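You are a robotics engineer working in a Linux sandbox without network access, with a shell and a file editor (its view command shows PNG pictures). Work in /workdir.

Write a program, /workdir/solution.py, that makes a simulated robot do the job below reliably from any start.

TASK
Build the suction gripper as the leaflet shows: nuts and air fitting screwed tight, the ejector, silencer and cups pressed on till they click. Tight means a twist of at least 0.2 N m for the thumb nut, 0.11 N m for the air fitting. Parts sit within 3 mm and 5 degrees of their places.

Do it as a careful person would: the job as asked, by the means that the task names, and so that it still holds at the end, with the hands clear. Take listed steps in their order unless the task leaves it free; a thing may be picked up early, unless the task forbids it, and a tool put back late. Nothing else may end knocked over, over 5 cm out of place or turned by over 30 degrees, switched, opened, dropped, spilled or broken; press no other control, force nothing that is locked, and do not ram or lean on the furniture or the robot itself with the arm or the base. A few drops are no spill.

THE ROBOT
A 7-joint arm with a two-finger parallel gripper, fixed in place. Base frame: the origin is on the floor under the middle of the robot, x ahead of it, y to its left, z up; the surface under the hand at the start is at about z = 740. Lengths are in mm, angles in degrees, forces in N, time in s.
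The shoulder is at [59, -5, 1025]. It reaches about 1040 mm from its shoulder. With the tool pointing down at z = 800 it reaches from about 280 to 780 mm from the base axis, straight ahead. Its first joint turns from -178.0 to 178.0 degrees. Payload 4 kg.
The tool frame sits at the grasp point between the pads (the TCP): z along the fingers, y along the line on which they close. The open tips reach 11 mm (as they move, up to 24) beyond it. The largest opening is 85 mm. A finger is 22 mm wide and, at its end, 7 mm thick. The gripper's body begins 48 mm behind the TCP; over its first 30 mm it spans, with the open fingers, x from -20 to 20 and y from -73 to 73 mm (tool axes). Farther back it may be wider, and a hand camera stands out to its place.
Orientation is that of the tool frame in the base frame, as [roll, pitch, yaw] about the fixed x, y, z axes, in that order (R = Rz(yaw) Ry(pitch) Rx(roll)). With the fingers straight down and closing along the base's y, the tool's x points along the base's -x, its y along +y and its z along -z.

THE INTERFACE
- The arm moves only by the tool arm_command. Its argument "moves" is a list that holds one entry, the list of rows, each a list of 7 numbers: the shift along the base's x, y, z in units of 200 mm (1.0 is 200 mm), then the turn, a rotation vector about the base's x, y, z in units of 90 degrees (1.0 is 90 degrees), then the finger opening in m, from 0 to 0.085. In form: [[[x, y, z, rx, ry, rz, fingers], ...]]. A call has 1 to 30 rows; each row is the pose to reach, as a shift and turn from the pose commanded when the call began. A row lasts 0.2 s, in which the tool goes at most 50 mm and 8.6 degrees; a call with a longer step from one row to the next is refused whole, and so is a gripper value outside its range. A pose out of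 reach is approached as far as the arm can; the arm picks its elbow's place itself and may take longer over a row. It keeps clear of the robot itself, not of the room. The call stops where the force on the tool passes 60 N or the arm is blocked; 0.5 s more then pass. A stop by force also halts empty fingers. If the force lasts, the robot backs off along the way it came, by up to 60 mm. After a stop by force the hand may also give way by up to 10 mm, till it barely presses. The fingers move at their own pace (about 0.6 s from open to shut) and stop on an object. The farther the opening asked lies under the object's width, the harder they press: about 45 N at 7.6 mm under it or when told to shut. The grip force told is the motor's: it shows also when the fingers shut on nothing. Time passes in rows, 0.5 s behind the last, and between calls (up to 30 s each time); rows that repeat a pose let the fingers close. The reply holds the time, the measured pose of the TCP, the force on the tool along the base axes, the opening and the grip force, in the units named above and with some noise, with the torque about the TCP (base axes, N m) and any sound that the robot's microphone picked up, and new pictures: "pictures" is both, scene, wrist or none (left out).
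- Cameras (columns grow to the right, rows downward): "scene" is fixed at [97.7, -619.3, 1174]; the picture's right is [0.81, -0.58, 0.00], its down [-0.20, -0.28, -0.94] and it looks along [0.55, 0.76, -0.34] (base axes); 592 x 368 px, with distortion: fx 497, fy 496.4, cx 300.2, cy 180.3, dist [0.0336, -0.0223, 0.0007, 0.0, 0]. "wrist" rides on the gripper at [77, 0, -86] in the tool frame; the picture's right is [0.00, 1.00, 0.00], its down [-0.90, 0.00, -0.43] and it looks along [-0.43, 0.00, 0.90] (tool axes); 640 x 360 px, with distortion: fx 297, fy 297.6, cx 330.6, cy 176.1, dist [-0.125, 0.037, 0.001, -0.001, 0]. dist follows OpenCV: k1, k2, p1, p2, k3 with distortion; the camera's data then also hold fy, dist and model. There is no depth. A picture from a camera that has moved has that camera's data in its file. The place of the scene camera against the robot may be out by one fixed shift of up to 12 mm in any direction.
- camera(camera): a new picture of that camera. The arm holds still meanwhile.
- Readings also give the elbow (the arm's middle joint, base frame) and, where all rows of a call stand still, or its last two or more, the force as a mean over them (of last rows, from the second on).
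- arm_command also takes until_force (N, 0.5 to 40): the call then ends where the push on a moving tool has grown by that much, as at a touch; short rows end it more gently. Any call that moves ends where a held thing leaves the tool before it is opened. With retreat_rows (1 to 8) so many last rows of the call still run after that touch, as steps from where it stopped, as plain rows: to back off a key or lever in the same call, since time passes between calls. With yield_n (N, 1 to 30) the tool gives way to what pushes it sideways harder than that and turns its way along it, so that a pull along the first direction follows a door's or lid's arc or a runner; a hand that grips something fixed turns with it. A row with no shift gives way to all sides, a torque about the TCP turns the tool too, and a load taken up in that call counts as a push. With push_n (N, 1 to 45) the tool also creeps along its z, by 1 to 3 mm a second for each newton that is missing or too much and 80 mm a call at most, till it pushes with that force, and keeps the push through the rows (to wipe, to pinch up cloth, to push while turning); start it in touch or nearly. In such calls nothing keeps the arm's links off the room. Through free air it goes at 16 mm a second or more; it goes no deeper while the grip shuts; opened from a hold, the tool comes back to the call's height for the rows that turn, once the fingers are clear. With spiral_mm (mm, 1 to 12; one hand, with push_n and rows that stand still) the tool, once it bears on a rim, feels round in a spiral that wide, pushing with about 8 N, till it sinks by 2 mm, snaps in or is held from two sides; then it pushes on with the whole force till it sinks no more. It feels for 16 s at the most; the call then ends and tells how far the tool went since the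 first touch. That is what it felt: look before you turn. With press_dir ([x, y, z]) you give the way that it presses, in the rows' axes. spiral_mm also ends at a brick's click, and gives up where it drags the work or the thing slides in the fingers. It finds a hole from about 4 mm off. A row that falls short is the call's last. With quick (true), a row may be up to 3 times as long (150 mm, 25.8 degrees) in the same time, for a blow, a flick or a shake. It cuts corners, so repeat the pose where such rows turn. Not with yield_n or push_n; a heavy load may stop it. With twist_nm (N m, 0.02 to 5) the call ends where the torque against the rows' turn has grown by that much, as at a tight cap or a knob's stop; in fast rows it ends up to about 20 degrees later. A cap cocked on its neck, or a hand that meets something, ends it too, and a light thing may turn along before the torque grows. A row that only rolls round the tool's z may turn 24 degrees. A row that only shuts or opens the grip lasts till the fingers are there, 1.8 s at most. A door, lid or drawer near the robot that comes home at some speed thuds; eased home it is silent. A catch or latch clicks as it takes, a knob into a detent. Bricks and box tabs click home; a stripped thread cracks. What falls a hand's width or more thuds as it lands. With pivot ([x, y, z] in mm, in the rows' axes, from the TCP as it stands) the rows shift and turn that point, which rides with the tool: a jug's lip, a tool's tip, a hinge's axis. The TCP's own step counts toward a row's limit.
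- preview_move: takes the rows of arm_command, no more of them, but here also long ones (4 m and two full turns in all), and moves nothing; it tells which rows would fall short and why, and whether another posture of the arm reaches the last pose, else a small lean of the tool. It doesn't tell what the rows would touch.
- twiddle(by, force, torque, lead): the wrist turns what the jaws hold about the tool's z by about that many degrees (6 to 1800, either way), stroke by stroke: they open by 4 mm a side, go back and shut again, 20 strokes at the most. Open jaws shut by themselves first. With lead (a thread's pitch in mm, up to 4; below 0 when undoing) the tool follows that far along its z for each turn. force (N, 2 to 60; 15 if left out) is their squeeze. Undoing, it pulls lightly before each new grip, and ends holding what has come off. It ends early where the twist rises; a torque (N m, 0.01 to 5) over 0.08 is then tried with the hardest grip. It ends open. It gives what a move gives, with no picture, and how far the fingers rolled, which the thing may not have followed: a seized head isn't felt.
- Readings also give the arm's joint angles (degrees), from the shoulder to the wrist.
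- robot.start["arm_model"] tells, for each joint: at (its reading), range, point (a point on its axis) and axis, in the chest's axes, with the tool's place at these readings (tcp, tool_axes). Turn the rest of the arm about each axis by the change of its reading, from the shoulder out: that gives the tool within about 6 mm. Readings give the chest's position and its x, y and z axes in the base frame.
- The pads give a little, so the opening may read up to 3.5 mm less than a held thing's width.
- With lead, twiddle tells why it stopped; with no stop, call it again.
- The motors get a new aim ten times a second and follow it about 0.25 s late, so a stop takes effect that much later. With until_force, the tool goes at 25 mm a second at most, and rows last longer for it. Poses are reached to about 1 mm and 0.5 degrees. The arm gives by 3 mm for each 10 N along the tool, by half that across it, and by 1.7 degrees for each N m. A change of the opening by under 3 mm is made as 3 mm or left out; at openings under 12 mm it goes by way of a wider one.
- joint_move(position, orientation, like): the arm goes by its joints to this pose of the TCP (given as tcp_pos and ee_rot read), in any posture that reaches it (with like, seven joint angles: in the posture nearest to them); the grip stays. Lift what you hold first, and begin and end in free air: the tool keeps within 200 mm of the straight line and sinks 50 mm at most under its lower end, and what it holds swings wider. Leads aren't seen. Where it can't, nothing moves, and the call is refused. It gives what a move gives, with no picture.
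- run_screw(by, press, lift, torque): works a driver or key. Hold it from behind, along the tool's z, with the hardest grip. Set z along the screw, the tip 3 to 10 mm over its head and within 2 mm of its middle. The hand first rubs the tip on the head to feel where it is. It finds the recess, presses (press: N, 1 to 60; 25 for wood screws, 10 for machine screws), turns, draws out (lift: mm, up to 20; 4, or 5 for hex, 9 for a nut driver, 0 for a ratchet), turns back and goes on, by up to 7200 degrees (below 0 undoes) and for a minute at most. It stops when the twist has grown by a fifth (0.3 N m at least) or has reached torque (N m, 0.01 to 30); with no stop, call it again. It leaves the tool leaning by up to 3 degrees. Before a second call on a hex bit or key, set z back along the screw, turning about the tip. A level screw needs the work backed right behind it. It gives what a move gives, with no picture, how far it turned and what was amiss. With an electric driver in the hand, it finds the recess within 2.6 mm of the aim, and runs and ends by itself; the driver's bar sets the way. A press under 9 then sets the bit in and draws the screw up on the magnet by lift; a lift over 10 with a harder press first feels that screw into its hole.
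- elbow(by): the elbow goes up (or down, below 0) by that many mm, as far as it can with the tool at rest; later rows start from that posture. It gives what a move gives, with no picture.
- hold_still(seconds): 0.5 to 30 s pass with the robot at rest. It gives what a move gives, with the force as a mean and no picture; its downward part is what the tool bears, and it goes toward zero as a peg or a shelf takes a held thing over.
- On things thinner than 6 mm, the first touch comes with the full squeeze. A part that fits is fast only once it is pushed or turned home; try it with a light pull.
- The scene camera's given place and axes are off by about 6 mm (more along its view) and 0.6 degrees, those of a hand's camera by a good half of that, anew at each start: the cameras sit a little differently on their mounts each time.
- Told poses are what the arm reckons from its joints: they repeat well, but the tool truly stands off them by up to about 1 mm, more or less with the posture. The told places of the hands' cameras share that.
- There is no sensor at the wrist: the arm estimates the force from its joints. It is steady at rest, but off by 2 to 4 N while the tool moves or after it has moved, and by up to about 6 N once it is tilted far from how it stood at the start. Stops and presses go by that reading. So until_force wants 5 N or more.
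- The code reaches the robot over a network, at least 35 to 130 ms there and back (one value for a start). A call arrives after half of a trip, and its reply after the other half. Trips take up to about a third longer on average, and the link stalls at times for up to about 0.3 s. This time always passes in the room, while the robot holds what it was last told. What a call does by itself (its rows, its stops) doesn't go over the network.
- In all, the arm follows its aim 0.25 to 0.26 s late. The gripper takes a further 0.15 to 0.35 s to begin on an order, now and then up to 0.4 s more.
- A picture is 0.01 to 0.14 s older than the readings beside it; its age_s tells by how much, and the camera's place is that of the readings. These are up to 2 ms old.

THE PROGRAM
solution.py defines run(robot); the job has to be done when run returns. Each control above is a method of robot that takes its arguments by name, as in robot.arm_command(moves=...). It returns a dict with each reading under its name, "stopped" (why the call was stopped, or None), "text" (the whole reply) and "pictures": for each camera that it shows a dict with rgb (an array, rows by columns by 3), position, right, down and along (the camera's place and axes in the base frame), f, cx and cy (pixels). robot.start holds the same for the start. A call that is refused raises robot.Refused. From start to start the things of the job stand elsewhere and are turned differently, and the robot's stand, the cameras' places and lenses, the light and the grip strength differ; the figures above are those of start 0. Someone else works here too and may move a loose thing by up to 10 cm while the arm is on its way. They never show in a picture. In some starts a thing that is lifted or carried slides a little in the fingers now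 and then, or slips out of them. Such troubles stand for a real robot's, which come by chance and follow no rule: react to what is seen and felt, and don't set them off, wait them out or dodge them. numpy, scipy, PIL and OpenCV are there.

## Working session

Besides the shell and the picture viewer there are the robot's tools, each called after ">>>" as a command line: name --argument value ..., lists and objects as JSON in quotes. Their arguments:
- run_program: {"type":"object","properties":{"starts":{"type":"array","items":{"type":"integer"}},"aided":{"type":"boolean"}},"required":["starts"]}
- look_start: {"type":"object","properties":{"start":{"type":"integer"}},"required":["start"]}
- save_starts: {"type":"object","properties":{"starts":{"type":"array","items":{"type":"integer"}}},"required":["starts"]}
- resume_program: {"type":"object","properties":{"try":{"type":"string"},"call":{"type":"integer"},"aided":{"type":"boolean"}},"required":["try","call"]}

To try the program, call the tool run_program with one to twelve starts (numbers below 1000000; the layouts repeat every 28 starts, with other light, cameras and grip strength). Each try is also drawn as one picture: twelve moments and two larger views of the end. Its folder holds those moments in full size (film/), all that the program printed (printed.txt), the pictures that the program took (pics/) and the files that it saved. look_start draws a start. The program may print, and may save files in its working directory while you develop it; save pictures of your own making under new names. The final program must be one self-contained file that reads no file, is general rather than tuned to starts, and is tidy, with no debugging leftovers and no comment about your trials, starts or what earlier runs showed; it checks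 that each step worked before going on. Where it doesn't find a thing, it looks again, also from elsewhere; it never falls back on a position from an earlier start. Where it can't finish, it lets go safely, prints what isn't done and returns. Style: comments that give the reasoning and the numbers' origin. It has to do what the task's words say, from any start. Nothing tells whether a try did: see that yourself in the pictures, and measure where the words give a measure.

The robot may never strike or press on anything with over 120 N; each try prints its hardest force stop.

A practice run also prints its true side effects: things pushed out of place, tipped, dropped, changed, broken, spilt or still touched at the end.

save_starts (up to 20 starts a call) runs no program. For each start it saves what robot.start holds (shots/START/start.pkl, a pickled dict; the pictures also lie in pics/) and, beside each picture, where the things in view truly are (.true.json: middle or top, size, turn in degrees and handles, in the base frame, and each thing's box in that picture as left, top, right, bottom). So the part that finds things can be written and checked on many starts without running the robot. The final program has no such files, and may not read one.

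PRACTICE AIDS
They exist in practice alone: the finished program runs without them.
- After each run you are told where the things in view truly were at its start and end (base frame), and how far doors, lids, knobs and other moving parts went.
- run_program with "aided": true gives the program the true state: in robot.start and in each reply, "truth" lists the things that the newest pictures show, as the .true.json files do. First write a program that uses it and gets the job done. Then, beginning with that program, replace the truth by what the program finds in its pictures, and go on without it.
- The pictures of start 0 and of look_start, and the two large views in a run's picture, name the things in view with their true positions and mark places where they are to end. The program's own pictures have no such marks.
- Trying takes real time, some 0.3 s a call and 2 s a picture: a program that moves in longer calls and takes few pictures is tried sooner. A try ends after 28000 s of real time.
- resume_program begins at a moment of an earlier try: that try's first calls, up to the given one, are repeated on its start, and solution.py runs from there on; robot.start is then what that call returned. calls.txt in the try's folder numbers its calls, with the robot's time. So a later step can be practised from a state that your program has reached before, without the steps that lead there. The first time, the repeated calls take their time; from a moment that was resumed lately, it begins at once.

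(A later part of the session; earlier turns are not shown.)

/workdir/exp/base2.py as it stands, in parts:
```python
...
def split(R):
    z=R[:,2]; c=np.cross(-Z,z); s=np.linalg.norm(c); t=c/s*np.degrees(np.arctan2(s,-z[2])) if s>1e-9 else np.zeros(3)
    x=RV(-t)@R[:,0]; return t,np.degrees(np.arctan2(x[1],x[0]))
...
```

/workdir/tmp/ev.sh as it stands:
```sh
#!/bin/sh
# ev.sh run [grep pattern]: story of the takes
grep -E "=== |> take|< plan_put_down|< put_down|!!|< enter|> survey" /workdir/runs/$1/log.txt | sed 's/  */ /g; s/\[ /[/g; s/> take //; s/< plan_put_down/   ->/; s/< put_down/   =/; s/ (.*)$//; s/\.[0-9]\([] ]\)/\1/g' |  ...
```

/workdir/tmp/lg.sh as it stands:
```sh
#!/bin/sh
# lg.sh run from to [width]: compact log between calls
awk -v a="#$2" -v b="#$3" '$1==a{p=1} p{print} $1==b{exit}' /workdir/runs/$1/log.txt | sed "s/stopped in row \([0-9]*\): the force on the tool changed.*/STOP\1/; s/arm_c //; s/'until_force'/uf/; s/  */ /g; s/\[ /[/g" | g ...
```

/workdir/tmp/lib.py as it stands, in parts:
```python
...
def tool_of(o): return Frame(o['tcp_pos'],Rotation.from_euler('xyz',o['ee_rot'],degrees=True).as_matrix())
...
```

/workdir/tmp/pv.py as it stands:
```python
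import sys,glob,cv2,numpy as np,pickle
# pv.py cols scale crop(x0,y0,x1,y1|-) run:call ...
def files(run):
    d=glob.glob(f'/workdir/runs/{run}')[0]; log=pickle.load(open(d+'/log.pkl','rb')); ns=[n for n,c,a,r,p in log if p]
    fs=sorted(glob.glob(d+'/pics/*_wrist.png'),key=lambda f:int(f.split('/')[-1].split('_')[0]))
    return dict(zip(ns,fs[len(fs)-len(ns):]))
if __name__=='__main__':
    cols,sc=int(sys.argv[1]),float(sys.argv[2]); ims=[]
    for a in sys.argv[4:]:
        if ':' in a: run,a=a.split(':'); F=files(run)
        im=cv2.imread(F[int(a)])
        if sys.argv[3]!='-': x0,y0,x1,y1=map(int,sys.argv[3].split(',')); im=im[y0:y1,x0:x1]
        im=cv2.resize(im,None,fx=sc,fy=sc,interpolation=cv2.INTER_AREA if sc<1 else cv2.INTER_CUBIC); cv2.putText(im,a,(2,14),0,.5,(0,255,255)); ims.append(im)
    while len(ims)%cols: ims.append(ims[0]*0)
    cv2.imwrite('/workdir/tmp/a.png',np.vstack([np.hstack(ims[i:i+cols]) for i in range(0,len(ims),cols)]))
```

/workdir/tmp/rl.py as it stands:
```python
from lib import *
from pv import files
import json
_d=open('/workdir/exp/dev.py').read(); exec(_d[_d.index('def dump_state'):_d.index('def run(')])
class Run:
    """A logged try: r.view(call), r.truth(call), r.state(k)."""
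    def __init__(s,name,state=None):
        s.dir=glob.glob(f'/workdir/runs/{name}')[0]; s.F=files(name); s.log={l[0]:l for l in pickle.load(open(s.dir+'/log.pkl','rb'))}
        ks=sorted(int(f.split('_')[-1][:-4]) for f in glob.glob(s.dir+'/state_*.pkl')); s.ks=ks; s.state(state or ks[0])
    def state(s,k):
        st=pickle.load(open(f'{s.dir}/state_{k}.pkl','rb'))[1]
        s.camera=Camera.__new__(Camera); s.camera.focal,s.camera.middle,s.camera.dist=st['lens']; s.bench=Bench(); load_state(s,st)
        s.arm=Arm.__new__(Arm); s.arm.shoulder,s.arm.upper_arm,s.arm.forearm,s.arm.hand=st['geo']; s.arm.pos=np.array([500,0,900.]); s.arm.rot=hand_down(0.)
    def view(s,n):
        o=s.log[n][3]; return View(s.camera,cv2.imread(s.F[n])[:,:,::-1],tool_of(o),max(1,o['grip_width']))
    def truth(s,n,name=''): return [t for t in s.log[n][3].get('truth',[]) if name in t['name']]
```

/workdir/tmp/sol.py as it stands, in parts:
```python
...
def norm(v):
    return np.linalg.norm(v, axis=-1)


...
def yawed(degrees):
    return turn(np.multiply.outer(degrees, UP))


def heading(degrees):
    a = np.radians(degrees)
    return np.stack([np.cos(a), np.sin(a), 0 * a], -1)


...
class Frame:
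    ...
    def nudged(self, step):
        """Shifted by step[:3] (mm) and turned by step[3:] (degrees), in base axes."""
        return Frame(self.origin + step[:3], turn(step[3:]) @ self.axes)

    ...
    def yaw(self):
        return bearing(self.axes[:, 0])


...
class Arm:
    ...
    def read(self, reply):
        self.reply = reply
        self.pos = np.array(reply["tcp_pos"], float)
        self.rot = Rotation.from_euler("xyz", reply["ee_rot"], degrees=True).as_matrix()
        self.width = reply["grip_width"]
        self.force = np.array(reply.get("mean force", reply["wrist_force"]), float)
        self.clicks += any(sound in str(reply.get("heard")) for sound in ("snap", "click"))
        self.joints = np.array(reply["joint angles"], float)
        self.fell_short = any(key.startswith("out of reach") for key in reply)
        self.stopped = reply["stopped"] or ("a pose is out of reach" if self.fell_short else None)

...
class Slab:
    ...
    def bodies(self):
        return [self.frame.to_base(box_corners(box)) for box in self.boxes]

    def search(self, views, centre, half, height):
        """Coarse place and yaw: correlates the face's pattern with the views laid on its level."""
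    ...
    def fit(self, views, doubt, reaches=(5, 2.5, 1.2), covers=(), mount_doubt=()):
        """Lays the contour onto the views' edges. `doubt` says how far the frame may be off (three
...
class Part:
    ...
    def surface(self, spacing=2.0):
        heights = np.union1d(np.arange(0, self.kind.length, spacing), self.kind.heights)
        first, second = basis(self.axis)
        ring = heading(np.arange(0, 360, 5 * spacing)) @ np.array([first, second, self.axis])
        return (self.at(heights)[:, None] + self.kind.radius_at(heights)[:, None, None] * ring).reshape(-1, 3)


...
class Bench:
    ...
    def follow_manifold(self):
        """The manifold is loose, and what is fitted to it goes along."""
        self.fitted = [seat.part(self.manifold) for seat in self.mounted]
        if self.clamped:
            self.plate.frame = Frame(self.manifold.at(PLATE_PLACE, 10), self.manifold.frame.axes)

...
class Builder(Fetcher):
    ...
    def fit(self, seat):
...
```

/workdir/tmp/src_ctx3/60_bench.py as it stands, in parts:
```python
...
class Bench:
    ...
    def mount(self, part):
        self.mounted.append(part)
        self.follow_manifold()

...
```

```bash
cd /workdir; sh tmp/ev.sh 014_start8 | tail -n 75 | cut -c1-220
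```

```text
0 take_stock:
   > survey
1 fit: FIT
STEP 2: FIT
STEP 3:
    <filter [705. 394 756] ax[0 0 100] s0.41> <G1 [704 391. 778] lean30 yaw-105 w16/29 c13 d0.0> -> lean30 c1     = [467 423 756] FIT
STEP 4:
    <filter [481 315 756] ax[0 0 100] s0.39> <G1 [481 314 778] lean20 yaw90 w16/29 c18 d0.0> -> lean20 c1     = [466 423 756] FIT
STEP 5: FIT
STEP 6: FIT
STEP 7: FIT
STEP 8: FIT
STEP 9:
10 fit: FIT
    !! take Mishap('the fingers do not hold what they should') FIT
STEP 11:
    <thumb nut [661. 489 756] ax[0 0 100] s0.43> <G1 [658 487 777] lean30 yaw45 w27/40 c13 d0.0> -> lean30 c1     = [502 423 757] FIT
STEP 12:
    <air fitting [608 41 760] ax[-100 -3 0] s0.42> <G2 [610 36 779] lean15 yaw2 w21/34 c25 d0.0> -> lean0 c0     = [503 9 760]
    <air fitting [502 8. 760] ax[-100 0 0] s0.42> <G2 [504 8. 776] lean0 yaw-0 w21/34 c24 d0.0> -> lean0 c0     = [503. 9 760. ]
    <air fitting [503 9 760] ax[-100 0 0] s0.43> <G2 [505 9 776] lean0 yaw-0 w21/34 c24 d0.0> -> lean0 c0     = [503 9 760]
    <air fitting [503 9 760] ax[-100 0 0] s0.43> <G2 [505 9 776] lean0 yaw0 w21/34 c24 d0.0> -> lean0 c0     = [503 9 760]
    <air fitting [503 9 759] ax[-100 1 0] s0.43> <G2 [505 9 776. ] lean0 yaw-1 w21/34 c24 d0.0> -> lean0 c0     = [503 9 760]
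    <air fitting [503 9 760] ax[-100 0 0] s0.42> <G2 [505 9 776] lean0 yaw0 w21/34 c24 d0.0> -> lean0 c0     = [503 9 760]
    <air fitting [503 9 760] ax[-100 0 0] s0.43> <G2 [505 9 776] lean0 yaw0 w21/34 c24 d0.0> -> lean0 c0     = [503. 9 759]
    <air fitting [503 9 760] ax[-100 -1 0] s0.43> <G2 [505 9 776] lean0 yaw0 w21/34 c24 d0.0> -> lean0 c0     = [503 9 760]
    <air fitting [503 9 760] ax[-100 0 0] s0.43> <G2 [505 9 776] lean0 yaw-0 w21/34 c24 d0.0> -> lean0 c0     = [503 10 760]
    <air fitting [502 10. 760] ax[-100 0 0] s0.42> <G2 [505. 10. 776] lean0 yaw0 w21/34 c24 d0.0> -> lean0 c0     = [503 8 760]
    <air fitting [503 9 760] ax[-100 0 0] s0.43> <G2 [505 9 776] lean0 yaw0 w21/34 c24 d0.0> -> lean0 c0     = [503 9 759]
    <air fitting [503 9 760] ax[-100 1 0] s0.42> <G2 [505 9 776] lean0 yaw-1 w21/34 c24 d0.0> -> ] w21/33     = [502 9 760]
    <air fitting [502 9 759] ax[-100 -2 0] s0.43> <G2 [504 9 776. ] lean0 yaw1 w21/34 c24 d0.0> -> lean0 c0     = [503 10 759]
    <air fitting [503 9 760] ax[-100 0 0] s0.44> <G2 [505 9 776] lean0 yaw0 w21/34 c24 d0.0> -> lean0 c0     = [503 10 760]
    <air fitting [502 10 760] ax[-100 -1 1] s0.44> <G2 [504 10 776] lean0 yaw0 w21/34 c24 d0.0> -> lean0 c0     = [503 9 760]
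    <air fitting [503 9 760] ax[-100 0 0] s0.44> <G2 [505 9 776] lean0 yaw0 w21/34 c24 d0.0> -> lean0 c0     = [503 9 759]
    <air fitting [503 9 760] ax[-100 1 0] s0.43> <G2 [505 9 776] lean0 yaw-0 w21/34 c24 d0.0> -> lean0 c0     = [502 9 760]
    <air fitting [503. 9 760] ax[-100 0 0] s0.43> <G2 [505. 9 776] lean0 yaw0 w21/34 c24 d0.0> -> lean0 c0     = [503 9 760]
    <air fitting [503 9 760] ax[-100 0 0] s0.42> <G2 [505 9 776] lean0 yaw0 w21/34 c24 d0.0> -> lean0 c0     = [503. 10. 760]
    <air fitting [502 10 760] ax[-100 0 0] s0.43> <G2 [504 10 776] lean0 yaw0 w21/34 c24 d0.0> -> lean0 c0     = [503 9 760]
    <air fitting [503 9 760] ax[-100 1 0] s0.43> <G2 [505 9 776] lean0 yaw-0 w21/34 c24 d0.0> -> lean0 c0     = [503 9 760]
    <air fitting [503 9 760. ] ax[-100 0 0] s0.42> <G2 [505 9 776] lean0 yaw0 w21/34 c24 d0.0> -> lean0 c0     = [503 9 760]
    <air fitting [503 8 760] ax[-100 -1 0] s0.44> <G2 [505 8 776] lean0 yaw0 w21/34 c24 d0.0> -> lean0 c0     = [503 9 760]
    <air fitting [503 9 760] ax[-100 -1 1] s0.42> <G2 [505 9 776] lean0 yaw0 w21/34 c24 d0.0> -> lean0 c0     = [503 9 760]
    !! fetch Unfinished('a air fitting could not be taken')
```

```bash
cd /workdir; grep -n "=== STEP\|!!" runs/014_start9/log.txt | head -24 | cut -c1-150; awk '/=== STEP 9 /{p=1} p{print; n++} n>26{exit}' runs/014_start9/log.txt | cut -c1-200
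```

```text
1:=== STEP 0 take_stock
45:=== STEP 1 fit filter (-32, 4.5)
75: [filt 0.66]=== STEP 2 fit filter (32, 4.5)
104: [filt 0.64]=== STEP 3 fit filter (-32, -47.5)
152: [filt 0.64]=== STEP 4 fit filter (32, -47.5)
199: [filt 0.61]=== STEP 5 fit stem (-32, 4.5)
229: [stem 1.00]=== STEP 6 fit stem (32, 4.5)
258: [stem 1.00]=== STEP 7 fit stem (-32, -47.5)
308: [stem 1.00]=== STEP 8 fit stem (32, -47.5)
390: [stem 1.00]=== STEP 9 fit_plate
398: !! grip_handle Mishap('the hand met something')
400:=== STEP 10 clear_up
417:=== STEP 11 fit_plate
425: !! grip_handle Mishap('the hand met something')
427:=== STEP 12 clear_up
448:=== STEP 13 fit_plate
458: !! grip_handle Mishap('the hand met something')
460:=== STEP 14 clear_up
481:=== STEP 15 fit_plate
491: !! grip_handle Mishap('the hand met something')
493:=== STEP 16 clear_up
514:=== STEP 17 fit_plate
524: !! grip_handle Mishap('the hand met something')
526:=== STEP 18 clear_up
 [stem 1.00]=== STEP 9 fit_plate
> find_plate
 #198 t498.5 arm_c 12  [374.5  18.  866.1] F [1.9 1.  1.4] w85.1 g0.1  PIC  
 #199 t500.4 arm_c 6  [330.5 162.7 866.6] F [0.4 0.6 1. ] w85.1 g0.2  PIC  
 slab [92 38] 2 [399.8 105.8 762. ] yaw91.35 tilt22.6 share0.93
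> grip_handle
 #200 t503.8 arm_c 11  [395.3 113.5 806.5] F [-0.5  1.5  1.6] w25.9 g0.1    
 #201 t509.4 arm_c 6 {'until_force': 9} [390.1 110.4 800.9] F [-1.1  2.6  3.2] w26.2 g0.0    stopped in row 5: the force on the tool changed by as much as was asked; the commanded pose now lies on the
 !! grip_handle Mishap('the hand met something')
PRINT Mishap: the hand met something
=== STEP 10 clear_up
> recover
 #202 t510.8 arm_c 4  [390.7 110.2 801.5] F [-2.3  2.9  3.9] w26.2 g0.0    
 #203 t512.2 arm_c 4  [379.2 109.3 827.8] F [ 1.7  0.5 -0.4] w25.9 g0.0    
< recover [390.7 110.2 759.5]
> audit
 #204 t516.1 arm_c 13  [577.7  20.  957.4] F [0.3 0.9 1.4] w84.8 g0.0  PIC  
 #205 t519.0 elbow  {'by': 300} [577.6  20.  957.2] F [-0.1  1.9  1.2] w84.8 g0.1   {'out of reach, approached as far as the arm can': 'row 1'} 
 #206 t521.1 arm_c 7  [712.8 156.1 938. ] F [0.6 0.5 1.8] w84.8 g0.1  PIC  
 #207 t523.3 arm_c 7  [531.3 215.1 959.3] F [0.7 0.7 1.5] w84.8 g0.2  PIC  
 slab [95.  63.1] 3 [603.8 130.5 787.5] yaw-89.99 tilt0.0 share0.87
 found 3s <thumb nut [511.4 122.4 756.5] ax[  0   0 100] s0.33> | gone thumb nut
 [cup 0.00] [cup nan] [cup 0.00] [cup 0.00] [cup 0.00] [cup 0.00] [cup 0.00] [cup 0.00] [cup 0.00] [cup 0.00] [cup 0.00] [cup 0.00] [sile 0.33] [sile 0.40] [sile 0.00] [ejec 0.00] [ejec 0.00] [ejec 0.
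 #208 t528.7 arm_c 10  [387.2 -31.1 997.8] F [1.3 1.9 1.2] w84.8 g0.1  PIC  
 #209 t531.2 arm_c 9  [549.8 162.6 971.3] F [0.6 1.6 1.8] w84.8 g0.1  PIC  
 #210 t533.8 arm_c 9  [304.2 218.2 998.7] F [1.6 0.5 0.9] w84.8 g0.0  PIC  
 found 2s <thumb nut [510.9 121.8 756.5] ax[  0   0 100] s0.30> | gone thumb nut
```

View /workdir/runs/014_start9/film.png

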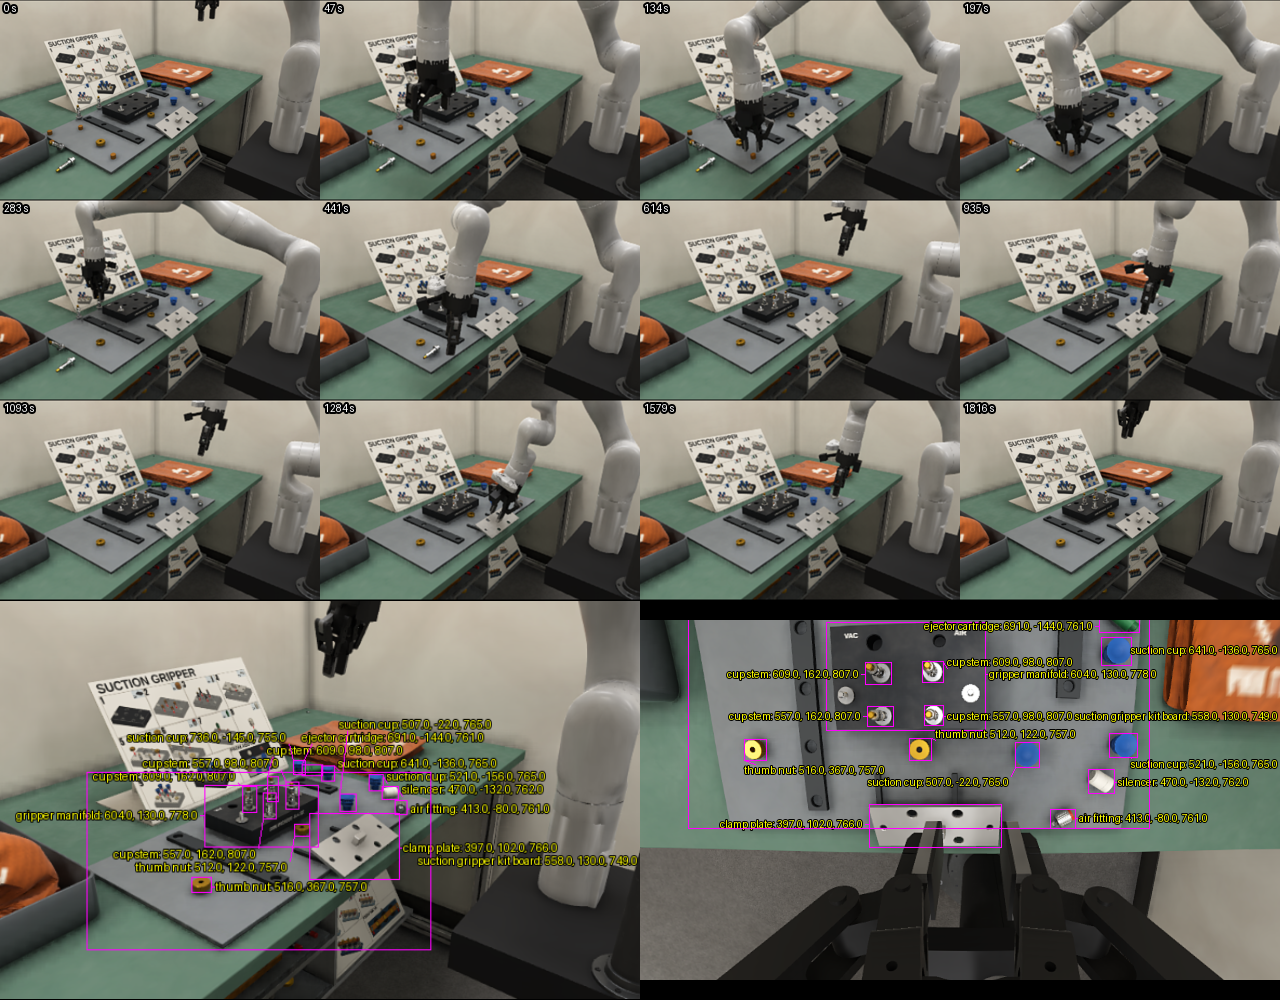

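```bash
cd /workdir; sh tmp/lg.sh 014_start16 80 87 150; echo ...;  sh tmp/lg.sh 014_start16 105 110 150; echo; sh tmp/lg.sh 014_start11 169 176 150; echo; sh tmp/lg.sh 014_start15 240 248 150
```

```text
 #80 t227.2 6 {uf: 8} [538.6 353.5 788.4] F [0.2 0.9 0.8] w25.2 g0.1 
 #81 t228.6 1 [538.6 353.5 788.6] F [0.2 0.7 0.9] w12.8 g29.7 
 #82 t229.8 3 [538.5 353.1 801. ] F [1.3 0.1 0.2] w12.8 g29.8 
> hover stem (-32, 4.5)
 #83 t233.7 14 [748.2 52. 845.7] F [0.4 -0.2 0.6] w12.8 g29.5 PIC 
 slab [95. 63.1] 1 [742.9 20. 788. ] yaw-91.19 tilt0.0 share0.78
< hover ([748. 52.1 836.4],.)
> enter [748. 52.1 836.4] (7,12) True
 #84 t234.6 2 [748.2 52.1 845.9] F [-0.1 -0.4 0.7] w12.8 g30.0 
 #85 t239.4 21 {uf: 6} [748.3 51.9 827.2] F [-1.1 -1.1 5.3] w12.8 g29.7 
 !! enter Mishap('the part does not find its seat')
PRINT Mishap: the part does not find its seat
=== STEP 6 clear_up
> recover
 #86 t240.8 4 [748.4 51.9 827.2] F [-1. -1.1 5.2] w12.8 g29.8 
 #87 t242.6 6 [747.6 52.3 847.6] F [1. -0.8 -1. ] w12.8 g29.9 
...
 #105 t291.8 3 [586.5 358.7 801. ] F [-0.4 -0.2 -0.9] w12.8 g30.2 
> hover stem (-32, 4.5)
 #106 t295.5 13 [747.7 51.6 846.2] F [-0.9 -1. 1.1] w12.8 g30.1 PIC 
 slab [95. 63.1] 1 [742.9 20.1 788. ] yaw-91.32 tilt0.0 share0.78
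< hover ([748.1 52.1 836.3],.)
> enter [748.1 52.1 836.3] (7,12) True
 #107 t296.5 2 [747.7 51.7 846.3] F [-1. -0.9 1.9] w12.8 g29.7 
 #108 t301.3 21 {uf: 6} [748.4 52.2 826.8] F [-0.9 0.1 6.3] w12.8 g29.6 
 !! enter Mishap('the part does not find its seat')
PRINT Mishap: the part does not find its seat
=== STEP 8 clear_up
> recover
 #109 t302.7 4 [748.4 52.2 826.8] F [-0.9 0.2 6.3] w12.8 g30.5 
 #110 t304.4 6 [748.2 52.6 847.3] F [0.7 -0.2 -0.3] w12.8 g30.0 

 #169 t428.9 1 [552.8 -251.7 798.8] F [-0.3 -1.2 0. ] w12.8 g37.7 
 #170 t430.1 3 [552.9 -251.7 810.9] F [0.4 -1.1 -2.4] w12.8 g37.9 
> hover stem (32, -47.5)
 #171 t432.6 elbow {'by': 300} [553. -251.9 810.8] F [-0.8 0.1 -0.5] w12.8 g37.8 {'out of reach, approached as far as the arm can': 'row 1'} 
 #172 t435.1 9 [606.7 -51. 847.6] F [-0.6 -1.4 1.6] w12.8 g37.5 PIC 
 slab [95. 63.1] 1 [654.5 -19.9 788. ] yaw-89.99 tilt0.0 share0.54
< hover ([607. -51.9 836.5],.)
> enter [607. -51.9 836.5] (7,12) True
 #173 t436.1 2 [606.7 -51.1 847.6] F [-0.6 -1.3 1.9] w12.8 g37.8 
 #174 t440.9 21 {uf: 6} [606.7 -51.9 822.5] F [0.8 -0.2 4.3] w12.8 g37.6 
 !! enter Mishap('the part does not find its seat')
PRINT Mishap: the part does not find its seat
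=== STEP 9 clear_up
> recover
 #175 t442.2 4 [606.6 -51.9 822.5] F [1. -0.5 4.2] w12.8 g37.9 
 #176 t444.0 6 [606.6 -52.2 846.1] F [0.1 -0.2 -1.8] w12.8 g37.6 

 #240 t784.4 5 {uf: 9} [565.4 367.4 784.7] F [0.8 0.2 -0.7] w40.3 g0.0 
 #241 t786.2 6 {uf: 8} [565.4 367.6 779.3] F [1.3 0.5 -0.6] w40.3 g0.1 
 #242 t787.4 1 [565.2 367.5 778.2] F [1.2 0.6 -1.1] w27.6 g33.2 
 #243 t788.6 3 [565.2 368.2 790.8] F [0.9 0.8 -2.4] w27.6 g33.0 
> hover thumb nut (78, -21.5)
 #244 t791.5 9 [620.8 174.4 846. ] F [0.5 0.3 -1.5] w27.6 g32.5 PIC 
 slab [95. 63.1] 1 [675.9 113.7 787.5] yaw147.12 tilt0.0 share0.68
< hover ([622.1 174. 836.4],.)
> enter [622.1 174. 836.4] (0.60,4) True
 #245 t792.5 2 [622.1 174.6 846.7] F [0.7 -0.4 -2. ] w27.6 g33.0 
 #246 t796.1 15 {uf: 6} [622. 174. 833.8] F [-0.3 -1.1 3.1] w27.6 g32.8 
 !! enter Mishap('the part does not find its seat')
PRINT Mishap: the part does not find its seat
=== STEP 13 clear_up
> recover
 #247 t797.6 4 [622. 174. 833.8] F [-0.2 -1.1 3.1] w27.6 g33.0 
 #248 t799.4 6 [622.3 174.4 855.3] F [1.3 0.3 -1.2] w27.6 g33.1 
```

```bash
cd /workdir; grep -h -B2 "manifold is not where" runs/014_start16/log.txt runs/014_start3/log.txt | grep -v PRINT | grep "slab\|#" | cut -c1-110 | head -20; for s in 1 3 5 11 15 16; do echo $s $(grep -A8 "> hover" runs/014_start$s/log.txt | grep -o "63.1\] 1 .*share.*" | grep -o "share.*" | cut -c7-); done
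```

```text
 #414 t1465.6 arm_c 15  [661.4  52.4 881.5] F [-0.1 -1.   0.8] w30.8 g29.9  PIC  
 slab [95.  63.1] 1 [707.4  19.5 788. ] yaw-91.49 tilt0.0 share0.43
 #435 t1522.1 arm_c 15  [660.8  53.5 881.3] F [ 0.5 -0.5  1.6] w30.8 g30.1  PIC  
 slab [95.  63.1] 1 [707.4  19.6 788. ] yaw-91.49 tilt0.0 share0.44
 #457 t1579.9 arm_c 15  [661.3  52.3 882.4] F [ 1.1 -0.6  1.3] w30.8 g29.9  PIC  
 slab [95.  63.1] 1 [707.3  19.4 788. ] yaw-91.58 tilt0.0 share0.44
 #478 t1636.5 arm_c 15  [660.2  52.7 882. ] F [ 1.6 -1.   1. ] w30.8 g29.3  PIC  
 slab [95.  63.1] 1 [707.4  19.4 788. ] yaw-91.48 tilt0.0 share0.44
 #499 t1693.5 arm_c 15  [660.6  52.9 881.9] F [0.5 0.2 1.3] w30.8 g29.7  PIC  
 slab [95.  63.1] 1 [707.4  19.4 788. ] yaw-91.56 tilt0.0 share0.44
 #520 t1750.0 arm_c 15  [660.6  52.7 881.7] F [-0.2  0.1  1.6] w30.8 g29.7  PIC  
 slab [95.  63.1] 1 [707.6  19.7 788. ] yaw-91.48 tilt0.0 share0.44
 #542 t1808.1 arm_c 15  [660.9  52.9 882.3] F [ 0.4 -2.   0. ] w30.8 g30.1  PIC  
 slab [95.  63.1] 1 [707.6  19.7 788. ] yaw-91.56 tilt0.0 share0.43
 #563 t1864.1 arm_c 15  [660.9  52.3 882. ] F [ 1.1 -1.1  1.3] w30.8 g29.7  PIC  
 slab [95.  63.1] 1 [707.5  19.5 788. ] yaw-91.54 tilt0.0 share0.44
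 #584 t1921.4 arm_c 15  [660.6  52.5 882.5] F [ 1.8 -0.8  1.2] w30.8 g29.7  PIC  
 slab [95.  63.1] 1 [707.3  19.2 788. ] yaw-91.47 tilt0.0 share0.44
 #605 t1979.0 arm_c 15  [661.   52.  882.2] F [ 1.4 -0.7  0.4] w30.8 g30.1  PIC  
 slab [95.  63.1] 1 [707.2  19.4 788. ] yaw-91.54 tilt0.0 share0.44
1 .71 .81 .70 .69 .71 .75 .64 .68 .61 .60 .71 .73 .70 .63 .52 .65 .46
3 .72 .80 .66 .65 .81 .75 .82 .67 .63 .60 .70 .72 .66 .66 .55 .45 .46 .46
5 .78 .63 .65 .69 .69 .72 .66 .68 .64 .62 .72 .69 .69 .68 .65 .52 .58
11 .76 .81 .70 .67 .75 .71 .62 .54 .61 .64 .55 .64 .68 .65 .59 .59 .47 .56
15 .70 .68 .76 .80 .74 .80 .75 .76 .65 .68 .69 .71 .73 .71 .67 .68 .69 .58
16 .78 .75 .66 .73 .78 .78 .76 .73 .78 .71 .65 .63 .73 .71 .73 .64 .68 .43 .44 .44 .44 .44 .44 .43 .44 .44 .44 .44 .44 .44 .43 .44 .44 .44 .44 .44 .44 .44 .44 .44 .43
```

```bash
cd /workdir; cat > tmp/st.py <<'E'
import sys,glob,re,pickle,numpy as np,collections
D=collections.defaultdict(list)
for d in sorted(sum([glob.glob('/workdir/runs/'+a) for a in sys.argv[1:]],[])):
    L=open(d+'/log.txt').read().split('\n'); kind=None; mode=None
    for i,l in enumerate(L):
        m=re.search(r'=== STEP \d+ (\w+) ?([a-z ]*)',l)
        if m:
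            v=re.match(r' \[(\w+) ([\d.na]+)\]===',l)
            if v: D['show '+v[1]].append(v[2].lstrip('0'))
            kind=m[2].strip() or m[1]
        m=re.search(r'> enter \[ *([\d.-]+) +([\d.-]+) +([\d.-]+) *\]',l)
        if m:
            z=float(m[3]); ds=[]
            for k in L[i+1:]:
                if not k.lstrip().startswith('#') or not k.startswith(' '*(len(l)-len(l.lstrip())+1)): break
                if 'until_force' in k: ds.append('%.1f'%(z-float(re.search(r'\} \[ *[\d.-]+ +[\d.-]+ +([\d.-]+)',k)[1])))
            D['depth '+kind].append('/'.join(ds))
        if '> screw' in l:
            t=[]
            for k in L[i+1:]:
                if '===' in k or '!!' in k: break
                m=re.search(r"rolled': ([\d.-]+)",k)
                if m: t.append(float(m[1]))
            D['turn '+kind].append('%d'%sum(t))
        if '> press' in l:
            f='none'
            for k in L[i+1:]:
                if '===' in k or '!!' in k: break
                if 'heard' in k: m=re.search(r"push_n': (\d+)",k); f=m[1] if m else 'x'; break
            D['snap '+kind].append(f)
for k in sorted(D): print(k+':',' '.join(D[k]))
E
python3 tmp/st.py '014_*' | cut -c1-420; grep -c "> audit" runs/014_*/log.txt
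```

```text
depth air fitting: 2.9 2.2 2.0 2.3 2.4 2.2
depth cup: 8.6 7.3 7.7 1.8/1.1/0.2/8.1 8.0 2.1/1.9/2.9/2.5/1.6/0.6/2.2/2.3/1.5/0.6/7.8 8.1 8.1 1.4/1.9/1.7/7.5 2.8/2.2/1.4/8.0 2.3/2.5/1.8/2.1/1.0/2.2/0.5/7.7 7.5 7.4 7.6 7.3 7.6 7.7 1.8/2.2/0.2/2.2/0.4/1.2/0.4/7.9 8.6 2.0/2.1/7.8 7.5 7.5
depth ejector: 2.7/2.6/2.5/7.2 7.3 2.3/2.9/1.8/7.3 7.6 2.9/1.9/1.5/2.4/7.3 1.8/2.1/1.3/1.6/7.3
depth filter: 4.8 5.1 4.4 4.4 4.3 4.6 4.4 4.2 4.3 4.4 4.9 4.6 5.3 4.9 4.3 4.8 4.4 5.0 4.0 3.9 4.5 4.3 4.0 4.2 4.6 4.5 4.6 4.6 4.4 4.2 4.7 4.4
depth fit_plate: 32.0/46.2 31.6/46.2 31.0/46.8 31.6/47.1 32.0/46.3 31.6/46.6 32.5/46.6
depth silencer: 8.6 7.8 7.5 7.9 7.9 7.8
depth stem: 9.1 9.4 9.3 9.3 9.5 9.4 9.2 14.0 9.6 9.7 9.8 9.6 10.4 9.2 9.5 9.6 9.8 9.6 9.4 9.8 9.5 9.4 9.4 9.5 9.2 9.8 9.5 9.6 9.3 9.6 9.7 9.2 9.0 9.9 9.7
depth thumb nut: 1.2 1.2 1.3 2.5 1.2 2.6 -0.6/1.2 1.5 1.6 1.3 1.5 0.9 1.2 1.2 1.3
show cup: 1.00 1.00 1.00 1.00 1.00 1.00 1.00 .99 1.00 1.00 1.00 1.00 1.00 1.00 1.00 1.00 1.00 1.00 1.00 1.00 .99 .99
show ejec: 1.00 1.00 1.00 1.00 1.00 1.00
show filt: .57 .67 .62 .63 .64 .62 .59 .58 .59 .93 .58 .65 .45 .67 .71 .66 .59 .68 .63 .78 .71 .61 .66 .67 .51 .39 .37 .66 .64 .64 .61
show sile: 1.00 1.00 1.00 1.00 1.00 1.00
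show stem: 1.00 1.00 1.00 1.00 .99 1.00 1.00 .99 1.00 1.00 1.00 1.00 1.00 1.00 1.00 1.00 1.00 1.00 1.00 1.00 1.00 1.00 1.00 1.00 .99 1.00 1.00 1.00 1.00 1.00 1.00 1.00
show thum: 1.00 1.00 1.00 1.00 1.00 1.00 1.00 1.00 1.00 1.00 1.00 1.00 1.00 1.00
snap cup: 18 22 22 22 18 18 18 18 18 18 18 18 18 22 18 18 18 18 18 22 22 18
snap ejector: 22 26 22 22 22 22
snap silencer: 18 18 18 18 18 18
turn air fitting: 1069 1053 1060 1059 1063 1069
turn thumb nut: 2164 2158 2169 2169 2252 2169 2176 2168 2162 2152 2169 2168 2187 2169
runs/014_start1/log.txt:2
runs/014_start11/log.txt:3
runs/014_start15/log.txt:3
runs/014_start16/log.txt:27
runs/014_start3/log.txt:3
runs/014_start5/log.txt:1
runs/014_start8/log.txt:0
runs/014_start9/log.txt:30
```

```bash
cd /workdir; cat tmp/lib.py | head -40; cat > tmp/h1.py <<'E'
from rl import *
import re
rng=np.random.default_rng(0)
for name in ['014_start1','014_start3','014_start16','014_start15']:
    r=Run(name); L=open(r.dir+'/log.txt').read().split('\n'); step=0; done=set()
    for i,l in enumerate(L):
        m=re.search(r'=== STEP (\d+)',l)
        if m: step=int(m[1])
        if '> hover' in l and l not in done and ('cup' in l or 'ejector' in l or '(32, -47.5)' in l):
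            done.add(l)
            n=int(re.search(r'#(\d+)',next(k for k in L[i:] if 'PIC' in k))[1]); r.state(step); b=r.bench; v=r.view(n); f0=b.manifold.frame
            covers=[*(p.surface(4) for p in b.fitted),*b.plate.bodies()]
            good=b.manifold.fit([v],(3,3,.01,.01,.01,3),(5,2.5,1.2),covers); f1=b.manifold.frame; bad=[]
            for t in range(30):
                d=rng.uniform(6,30 if t%2 else 100); b.manifold.frame=f1.nudged(np.r_[d*heading(rng.uniform(0,360)),0,0,rng.normal(0,5)*(t%3>0)]); b.follow_manifold()
                s=b.manifold.fit([v],(3,3,.01,.01,.01,3),(5,2.5,1.2),[*(p.surface(4) for p in b.fitted),*b.plate.bodies()])
                if norm(b.manifold.frame.origin-f1.origin)>1.5: bad.append(s)
            print(name[4:],l.strip()[8:],f'{good:.2f} bad',np.round(sorted(bad)[-3:],2).tolist())
E
cd tmp && python3 h1.py
```

```text
import sys,glob,pickle,os,time
if os.path.exists("/workdir/tmp/a.png"): os.remove("/workdir/tmp/a.png")
src=''.join(open(f).read() for f in sorted(glob.glob('/workdir/src/*.py')))
open('/workdir/tmp/sol.py','w').write(src)
from sol import *
np.set_printoptions(suppress=True,precision=2,linewidth=200,legacy='1.25')
def tool_of(o): return Frame(o['tcp_pos'],Rotation.from_euler('xyz',o['ee_rot'],degrees=True).as_matrix())
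def load_log(path):
    log=pickle.load(open(glob.glob(f'/workdir/runs/{path}/log.pkl')[0],'rb'))
    st=log[0][1]; cam=Camera(st['pictures']['wrist'],tool_of(st)); V=[]; truth={}
    for tag,o in log:
        if 'wrist' in o.get('pictures',{}):
            v=View(cam,o['pictures']['wrist']['rgb'],tool_of(o),max(1,o['grip_width'])); v.tag=tag; v.truth=o.get('truth') or []; V.append(v)
            for th in v.truth:
                k=[k for k in truth if k[0]==th['name'] and norm(np.array(k[1])-th['centre'])<8]
                if k: del truth[k[0]]
                truth[(th['name'],tuple(th['centre']))]=th
    return log,V,cam,list(truth.values())
def show(ims,cols,sc=1,out='/workdir/tmp/a.png'):
    ims=[cv2.resize(np.ascontiguousarray(i),None,fx=sc,fy=sc,interpolation=cv2.INTER_AREA if sc<1 else cv2.INTER_CUBIC) for i in ims]
    h=max(i.shape[0] for i in ims); w=max(i.shape[1] for i in ims)
    ims=[cv2.copyMakeBorder(i,0,h-i.shape[0],0,w-i.shape[1],0) for i in ims]
    while len(ims)%cols: ims.append(ims[0]*0)
    cv2.imwrite(out,np.vstack([np.hstack(ims[i:i+cols]) for i in range(0,len(ims),cols)])[:,:,::-1])
KN={'bronze filter':'FILTER','cup stem':'STEM','thumb nut':'NUT','air fitting':'FITTING','ejector cartridge':'EJECTOR','silencer':'SILENCER','suction cup':'CUP'}
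def kind_of(t): return globals().get(KN.get(t['name'],''))
def crop(v,part,size=200,half=40,txt='',maps=False,dots=True):
    c=part.centre; p=v.project(c); s=size/2/(297/v.eye.to_local(c)[2]*half)
    A=np.array([[s,0,size/2-p[0]*s],[0,s,size/2-p[1]*s]])
    im=cv2.warpAffine(v.rgb if not maps else np.dstack([(v.maps(part.kind.colour)[...,0]*255).astype('u1')]*3),A,(size,size),flags=cv2.INTER_CUBIC)
    k=part.kind; k.evidence(v,c[None],part.axis[None],1)
    cam=v.eye; cl=cam.to_local(c); a=part.axis@cam.axes; ac=unit(np.cross(a,cl)); F=np.stack([ac,np.cross(a,ac),a]); i=int(round(angle(a,-cl)/10))
    for q,sh in zip(v.camera.pixels(k.contours[0][i]@F+cl),k.contours[2][i]):
        if dots: cv2.circle(im,tuple(np.round((A@[*q,1])*4).astype(int)),4,[(255,0,255),(255,0,0),(0,255,255)][int(sh)],-1,cv2.LINE_AA,2)
    cv2.putText(im,txt,(2,12),0,0.42,(255,255,0)); return im
def ortho(V,g):
    best=np.full(g.shape[:2],-9.); im=np.zeros(g.shape[:2]+(3,),'u1')
    for v in V:
        px=v.project(g); w=np.where(v.sees(g),-norm(v.eye.origin-g)/1000,-9); m=w>best; im[m]=sample(v.rgb,px)[m]; best=np.maximum(best,w)
    return np.ascontiguousarray(im[::-1,::-1])
start1 filter (32, -47.5) 0.69 bad [0.21, 0.23, 0.23]
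start1 stem (32, -47.5) 0.67 bad [0.35, 0.35, 0.36]
start1 ejector (-40, 41.5) 0.68 bad [0.31, 0.32, 0.35]
start1 cup (-32, 4.5) 0.63 bad [0.45, 0.55, 0.57]
start1 cup (32, 4.5) 0.52 bad [0.35, 0.41, 0.42]
start1 cup (-32, -47.5) 0.65 bad [0.29, 0.29, 0.55]
start1 cup (32, -47.5) 0.46 bad [0.32, 0.33, 0.4]
start3 filter (32, -47.5) 0.64 bad [0.3, 0.34, 0.37]
start3 stem (32, -47.5) 0.64 bad [0.33, 0.36, 0.37]
start3 ejector (-40, 41.5) 0.68 bad [0.4, 0.42, 0.45]
start3 cup (-32, 4.5) 0.66 bad [0.26, 0.33, 0.38]
start3 cup (32, 4.5) 0.55 bad [0.54, 0.57, 0.66]
start3 cup (-32, -47.5) 0.45 bad [0.33, 0.35, 0.38]
start3 cup (32, -47.5) 0.46 bad [0.29, 0.32, 0.39]
start16 filter (32, -47.5) 0.72 bad [0.24, 0.26, 0.28]
start16 stem (32, -47.5) 0.67 bad [0.26, 0.28, 0.33]
start16 ejector (-40, 41.5) 0.67 bad [0.35, 0.41, 0.49]
start16 cup (-32, 4.5) 0.64 bad [0.35, 0.37, 0.42]
start16 cup (32, 4.5) 0.68 bad [0.39, 0.51, 0.54]
start16 cup (-32, -47.5) 0.43 bad [0.24, 0.24, 0.24]
start15 filter (32, -47.5) 0.78 bad [0.2, 0.23, 0.23]
start15 stem (32, -47.5) 0.74 bad [0.26, 0.26, 0.29]
start15 ejector (-40, 41.5) 0.69 bad [0.41, 0.41, 0.57]
start15 cup (-32, 4.5) 0.67 bad [0.38, 0.38, 0.4]
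start15 cup (32, 4.5) 0.68 bad [0.3, 0.42, 0.44]
start15 cup (-32, -47.5) 0.69 bad [0.29, 0.29, 0.3]
start15 cup (32, -47.5) 0.58 bad [0.31, 0.33, 0.34]
```

```bash
cd /workdir; cat > tmp/h2.py <<'E'
from rl import *
import re
TAPS0=[(0, 0), (0.9, 0), (-0.9, 0), (0, 0.9), (0, -0.9), (1.8, 0), (-1.8, 0), (1, 1), (-1, -1), (1, -1), (-1, 1)]
for d in sorted(glob.glob('/workdir/runs/014_*')):
    r=Run(d.split('/')[-1]); L=open(d+'/log.txt').read().split('\n')
    print(d[-7:],'mount',r.camera.mount.origin)
    for i,l in enumerate(L):
        if '> hover' in l: seat=l.strip()[8:]
        m=re.search(r'slab \[95.  63.1\] 1 \[(.*)\] yaw([-\d.]+).*share(.*)',l)
        if m: mo=np.array(m[1].split(),float); my=float(m[2]); sh=m[3]
        m=re.search(r'> enter \[(.*?)\]',l)
        if m and ('cup' in seat or 'ejec' in seat):
            mouth=np.array(m[1].split(),float); ns=[]
            for k in L[i+1:]:
                if not k.startswith(' #'): break
                if 'until_force' in k: ns.append(int(k.split()[0][1:]))
            T=tool_of(r.log[ns[-1]][3]); last=ns[-1]
            # pose after pressing
            for k in L[i+1:]:
                if '===' in k: break
                if "'push_n': 2}" in k: last=int(k.split()[0][1:])
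            T2=tool_of(r.log[last][3]); e=(T.origin-mouth)*[1,1,0]; e2=(T2.origin-mouth)*[1,1,0]
            print('  ',seat[:3],seat[seat.index('('):],sh,'yaw%.0f'%T.yaw,'n',len(ns),'tool',(e@T.axes)[:2].round(1),(e2@T.axes)[:2].round(1),'manif',(e2@yawed(my))[:2].round(1),'F',np.array(r.log[last][3]['wrist_force'])[:2]@T.axes[:2,:2]//1,'w',r.log[ns[0]][3]['grip_width'])
E
cd tmp; python3 h2.py
```

```text
_start1 mount [ 75.95  -0.6  -83.98]
   eje (-40, 41.5) 0.73 yaw-15 n 4 tool [0.1 0.2] [1. 0.] manif [0.3 1. ] F [1. 0.] w 22.1
   cup (-32, 4.5) 0.63 yaw0 n 1 tool [0.4 0.4] [1.5 0.3] manif [0.3 1.5] F [3. 0.] w 31.2
   cup (32, 4.5) 0.52 yaw-90 n 1 tool [ 0.2 -0.6] [ 0.  -0.5] manif [-0.   0.5] F [ 2. -1.] w 31.2
   cup (-32, -47.5) 0.65 yaw30 n 1 tool [ 0.3 -0.7] [ 0.2 -0.2] manif [-0.3  0.1] F [2. 1.] w 31.2
   cup (32, -47.5) 0.46 yaw-30 n 4 tool [0.6 1.4] [1.4 1.2] manif [1.7 0.6] F [2. 0.] w 31.2
start11 mount [ 76.9   -0.05 -87.69]
   eje (-40, 41.5) 0.68 yaw-15 n 1 tool [0.1 0.8] [ 1.7 -0.2] manif [0.2 1.7] F [ 4. -1.] w 22.1
   cup (-32, 4.5) 0.59 yaw0 n 1 tool [ 0.4 -0.2] [ 0.7 -0.4] manif [-0.4  0.7] F [ 1. -1.] w 31.7
   cup (32, 4.5) 0.59 yaw-105 n 11 tool [-1.4  0.6] [-2.1  0.4] manif [-2.1  0.1] F [-1. -3.] w 31.4
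   cup (-32, -47.5) 0.47 yaw-15 n 1 tool [ 0.  -0.7] [ 0.3 -1. ] manif [-0.9  0.5] F [ 0. -1.] w 31.7
   cup (32, -47.5) 0.56 yaw-30 n 1 tool [ 0.3 -0.5] [ 0.5 -0.7] manif [-0.4  0.8] F [1. 2.] w 31.4
start15 mount [ 78.57  -0.73 -78.22]
   eje (-40, 41.5) 0.73 yaw-105 n 4 tool [0.3 0.7] [ 0.4 -0.3] manif [-0.4  0.3] F [ 0. -3.] w 21.6
   cup (-32, 4.5) 0.67 yaw-105 n 4 tool [-0.2  0.7] [-0.2  0.4] manif [ 0.4 -0.1] F [ 0. -2.] w 31.2
   cup (32, 4.5) 0.68 yaw-90 n 4 tool [0.4 0.4] [0.2 0.2] manif [0.1 0.3] F [ 1. -2.] w 31.7
   cup (-32, -47.5) 0.69 yaw-90 n 8 tool [0.6 0.6] [0.5 0.3] manif [-0.   0.6] F [-2. -3.] w 31.2
   cup (32, -47.5) 0.58 yaw-90 n 1 tool [ 0.2 -0.5] [ 0.2 -0.7] manif [-0.7 -0.2] F [2. 0.] w 31.7
start16 mount [ 70.84   2.27 -79.45]
   eje (-40, 41.5) 0.71 yaw-15 n 1 tool [ 0.5 -0.3] [ 1.4 -0.2] manif [0.2 1.4] F [ 4. -1.] w 22.0
   cup (-32, 4.5) 0.64 yaw0 n 1 tool [0.5 0. ] [ 1.  -0.1] manif [-0.1  1. ] F [3. 0.] w 30.8
   cup (32, 4.5) 0.68 yaw-105 n 1 tool [-0.6  0.1] [-1.1 -0.2] manif [-1.   0.5] F [-2. -4.] w 31.2
_start3 mount [ 73.71  -2.38 -79.16]
   eje (-40, 41.5) 0.72 yaw-15 n 5 tool [ 0.  -0.7] [ 1.3 -0.6] manif [-0.3  1.4] F [ 0. -2.] w 21.6
   cup (-32, 4.5) 0.66 yaw0 n 1 tool [ 0.3 -0.3] [ 0.8 -0.3] manif [-0.3  0.8] F [ 0. -2.] w 31.6
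   cup (32, 4.5) 0.55 yaw-90 n 1 tool [-0.2 -0.4] [-0.4 -0.5] manif [-0.4  0.5] F [-2. -3.] w 31.3
   cup (-32, -47.5) 0.46 yaw-30 n 1 tool [ 0.7 -0.4] [ 0.9 -0.4] manif [0.1 1. ] F [-1. -3.] w 31.6
   cup (32, -47.5) 0.46 yaw-30 n 8 tool [1.3 1.2] [1.7 1.4] manif [2.1 0.8] F [0. 2.] w 31.3
_start5 mount [ 79.12   1.92 -91.21]
   eje (-40, 41.5) 0.69 yaw-15 n 5 tool [-0.1 -0.4] [ 1.1 -0.5] manif [-0.2  1.2] F [ 3. -1.] w 22.0
   cup (-32, 4.5) 0.68 yaw-0 n 1 tool [ 0.7 -0. ] [ 0.7 -0. ] manif [-0.   0.7] F [2. 0.] w 31.7
   cup (32, 4.5) 0.65 yaw-105 n 3 tool [-0.9 -0.2] [-1.2 -0.2] manif [-1.1  0.5] F [-2. -3.] w 31.7
   cup (-32, -47.5) 0.52 yaw-30 n 1 tool [ 0.3 -0.3] [ 0.7 -0.4] manif [-0.   0.8] F [ 2. -2.] w 31.1
   cup (32, -47.5) 0.58 yaw-30 n 1 tool [0.3 0.2] [0.6 0. ] manif [0.3 0.5] F [ 3. -1.] w 31.1
_start8 mount [ 75.37  -0.76 -86.96]
_start9 mount [ 75.81   0.13 -89.54]
```

```bash
cd /workdir; for s in 1 3 5 11 15 16; do echo $s audit $(grep "63.1\] 3 " runs/014_start$s/log.txt | grep -o "share.*" | cut -c7- | head -12) "| lay" $(grep -A6 "> lay_plate" runs/014_start$s/log.txt | grep -o "share.*" | cut -c7-); done; grep -A22 "=== STEP.*audit" runs/014_start1/log.txt | cut -c1-900 | head -12; sh tmp/lg.sh 014_start1 1 12 130
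```

```text
1 audit .87 .80 | lay .77 .73
3 audit .78 .85 .81 | lay .74 .71
5 audit .88 | lay .79 .76
11 audit .86 .76 .74 | lay .70 .70
15 audit .79 .83 .72 | lay .77 .74
16 audit .93 .91 .92 .82 .86 .87 .85 .87 .85 .84 .86 .86 | lay .78 .63
 [cup 1.00]=== STEP 19 audit
> audit
 #405 t1434.0 arm_c 7  [605.9 -71.1 963.7] F [-0.6 -1.4 -0.6] w85.2 g0.2  PIC  
 #406 t1436.2 arm_c 7  [763.4  38.8 944.1] F [-0.6 -1.9  0.6] w85.2 g0.2  PIC  
 #407 t1438.3 arm_c 7  [594.2 129.2 963.9] F [-0.8 -1.1  0.6] w85.2 g0.0  PIC  
 slab [95.  63.1] 3 [654.3  30.  787.4] yaw-90.80 tilt0.0 share0.80
 found 4s | gone
 [cup 0.99] [cup nan] [cup 0.97] [cup 0.98] [cup nan] [cup 1.00] [cup 1.00] [cup 0.98] [cup 0.98] [cup 0.98] [cup 1.00] [cup 1.00] [sile 1.00] [sile 1.00] [sile 1.00] [air  0.97] [air  0.89] [air  1.00] [thum 1.00] [thum 1.00] [thum 1.00] [thum 0.83] [thum 1.00] [thum 0.01]PRINT The suction gripper is built.
#408 t1443.6 arm_c 2  [594.  129.  999.9] F [-0.2 -1.   2. ] w85.2 g0.0    
#409 t1445.2 joint  {'position': [489.9, 50.0, 1064.7], 'orientation': [180.0, -11.999999999999991, 0.0], 'like': [6.632514615138462, 20, 0, 90, 0, 60, 0]} [ 490.    50.  1064.4] F [-0.7 -2.1  1.7] w85.2 g0.1    
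#1 t1.0 2 [395.1 235. 1112.2] F [0.1 0.1 -0. ] w85.2 g0.0 
#2 t9.5 joint {'position': [489.9, 50.0, 1064.7], 'orientation': [180.0, -11.999999999999991, 0.0], 'like': [6.632514615138462, 20
#3 t11.1 5 [537.7 -35.4 1079.7] F [-0.5 -0.6 0.1] w85.2 g0.1 PIC 
#4 t13.3 8 [537.8 185. 1080.3] F [-0.6 -1.4 0.7] w85.2 g0.1 PIC 
> calibrate (.,.) [569.9 75. 740. ]
 slab [95. 63.1] 1 [654.9 30.4 789. ] yaw-90.17 tilt0.2 share0.86
 slab [95. 63.1] 1 [654.8 30.4 789.4] yaw89.81 tilt0.0 share0.31
 slab [95. 63.1] 1 [654.5 30.3 789.1] yaw-90.23 tilt0.3 share0.85
 slab [95. 63.1] 1 [663.3 30.4 789.6] yaw89.67 tilt0.1 share0.35
 #5 t19.2 16 [655. 29.7 887.7] F [0.4 -1.6 -0.1] w85.2 g0.1 PIC 
 slab [95. 63.1] 1 [654.4 29.7 789.3] yaw-90.14 tilt0.7 share0.81
 slab [95. 63.1] 1 [654. 34. 789.4] yaw89.81 tilt0.1 share0.36
 #6 t23.6 16 [655.1 29.5 887.9] F [0.3 -2. 0. ] w85.2 g0.1 PIC 
 slab [95. 63.1] 1 [654.6 30.6 789.5] yaw-90.16 tilt0.4 share0.78
 slab [95. 63.1] 1 [654.9 26.1 799.7] yaw89.80 tilt0.8 share0.31
 #7 t28.1 16 [655.3 29.3 888. ] F [-0.4 -1.5 0.2] w85.2 g0.0 PIC 
 slab [95. 63.1] 1 [653.7 30.9 789.2] yaw-90.20 tilt0.6 share0.83
 slab [95. 63.1] 1 [653.3 30.8 789.3] yaw89.82 tilt0.1 share0.37
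 slab [95. 63.1] 5 [654.1 30.3 788.1] yaw-90.08 tilt0.7 share0.86
< calibrate (.,.,.)
slab [165 310] 2 [607.8 30.4 750.1] yaw-0.07 tilt0.0 share0.86
#8 t31.1 5 [632.7 30.8 824.5] F [-0.2 -0.6 1.2] w0.0 g24.8 
#9 t34.8 19 {uf: 6} [632.5 30.5 811.4] F [-0.4 -0.6 2.6] w0.0 g24.2 STOP15
#10 t36.2 3 [632.9 31.1 901.9] F [0.9 -1.5 -0.5] w0.0 g24.7 
> survey
 #11 t39.8 15 [452.9 -249.5 922.2] F [-0.5 -0.6 0.5] w85.2 g0.0 PIC 
 #12 t41.9 7 [452.7 -64.3 922.1] F [-0.5 -1. 0.2] w85.2 g0.1 PIC 
```

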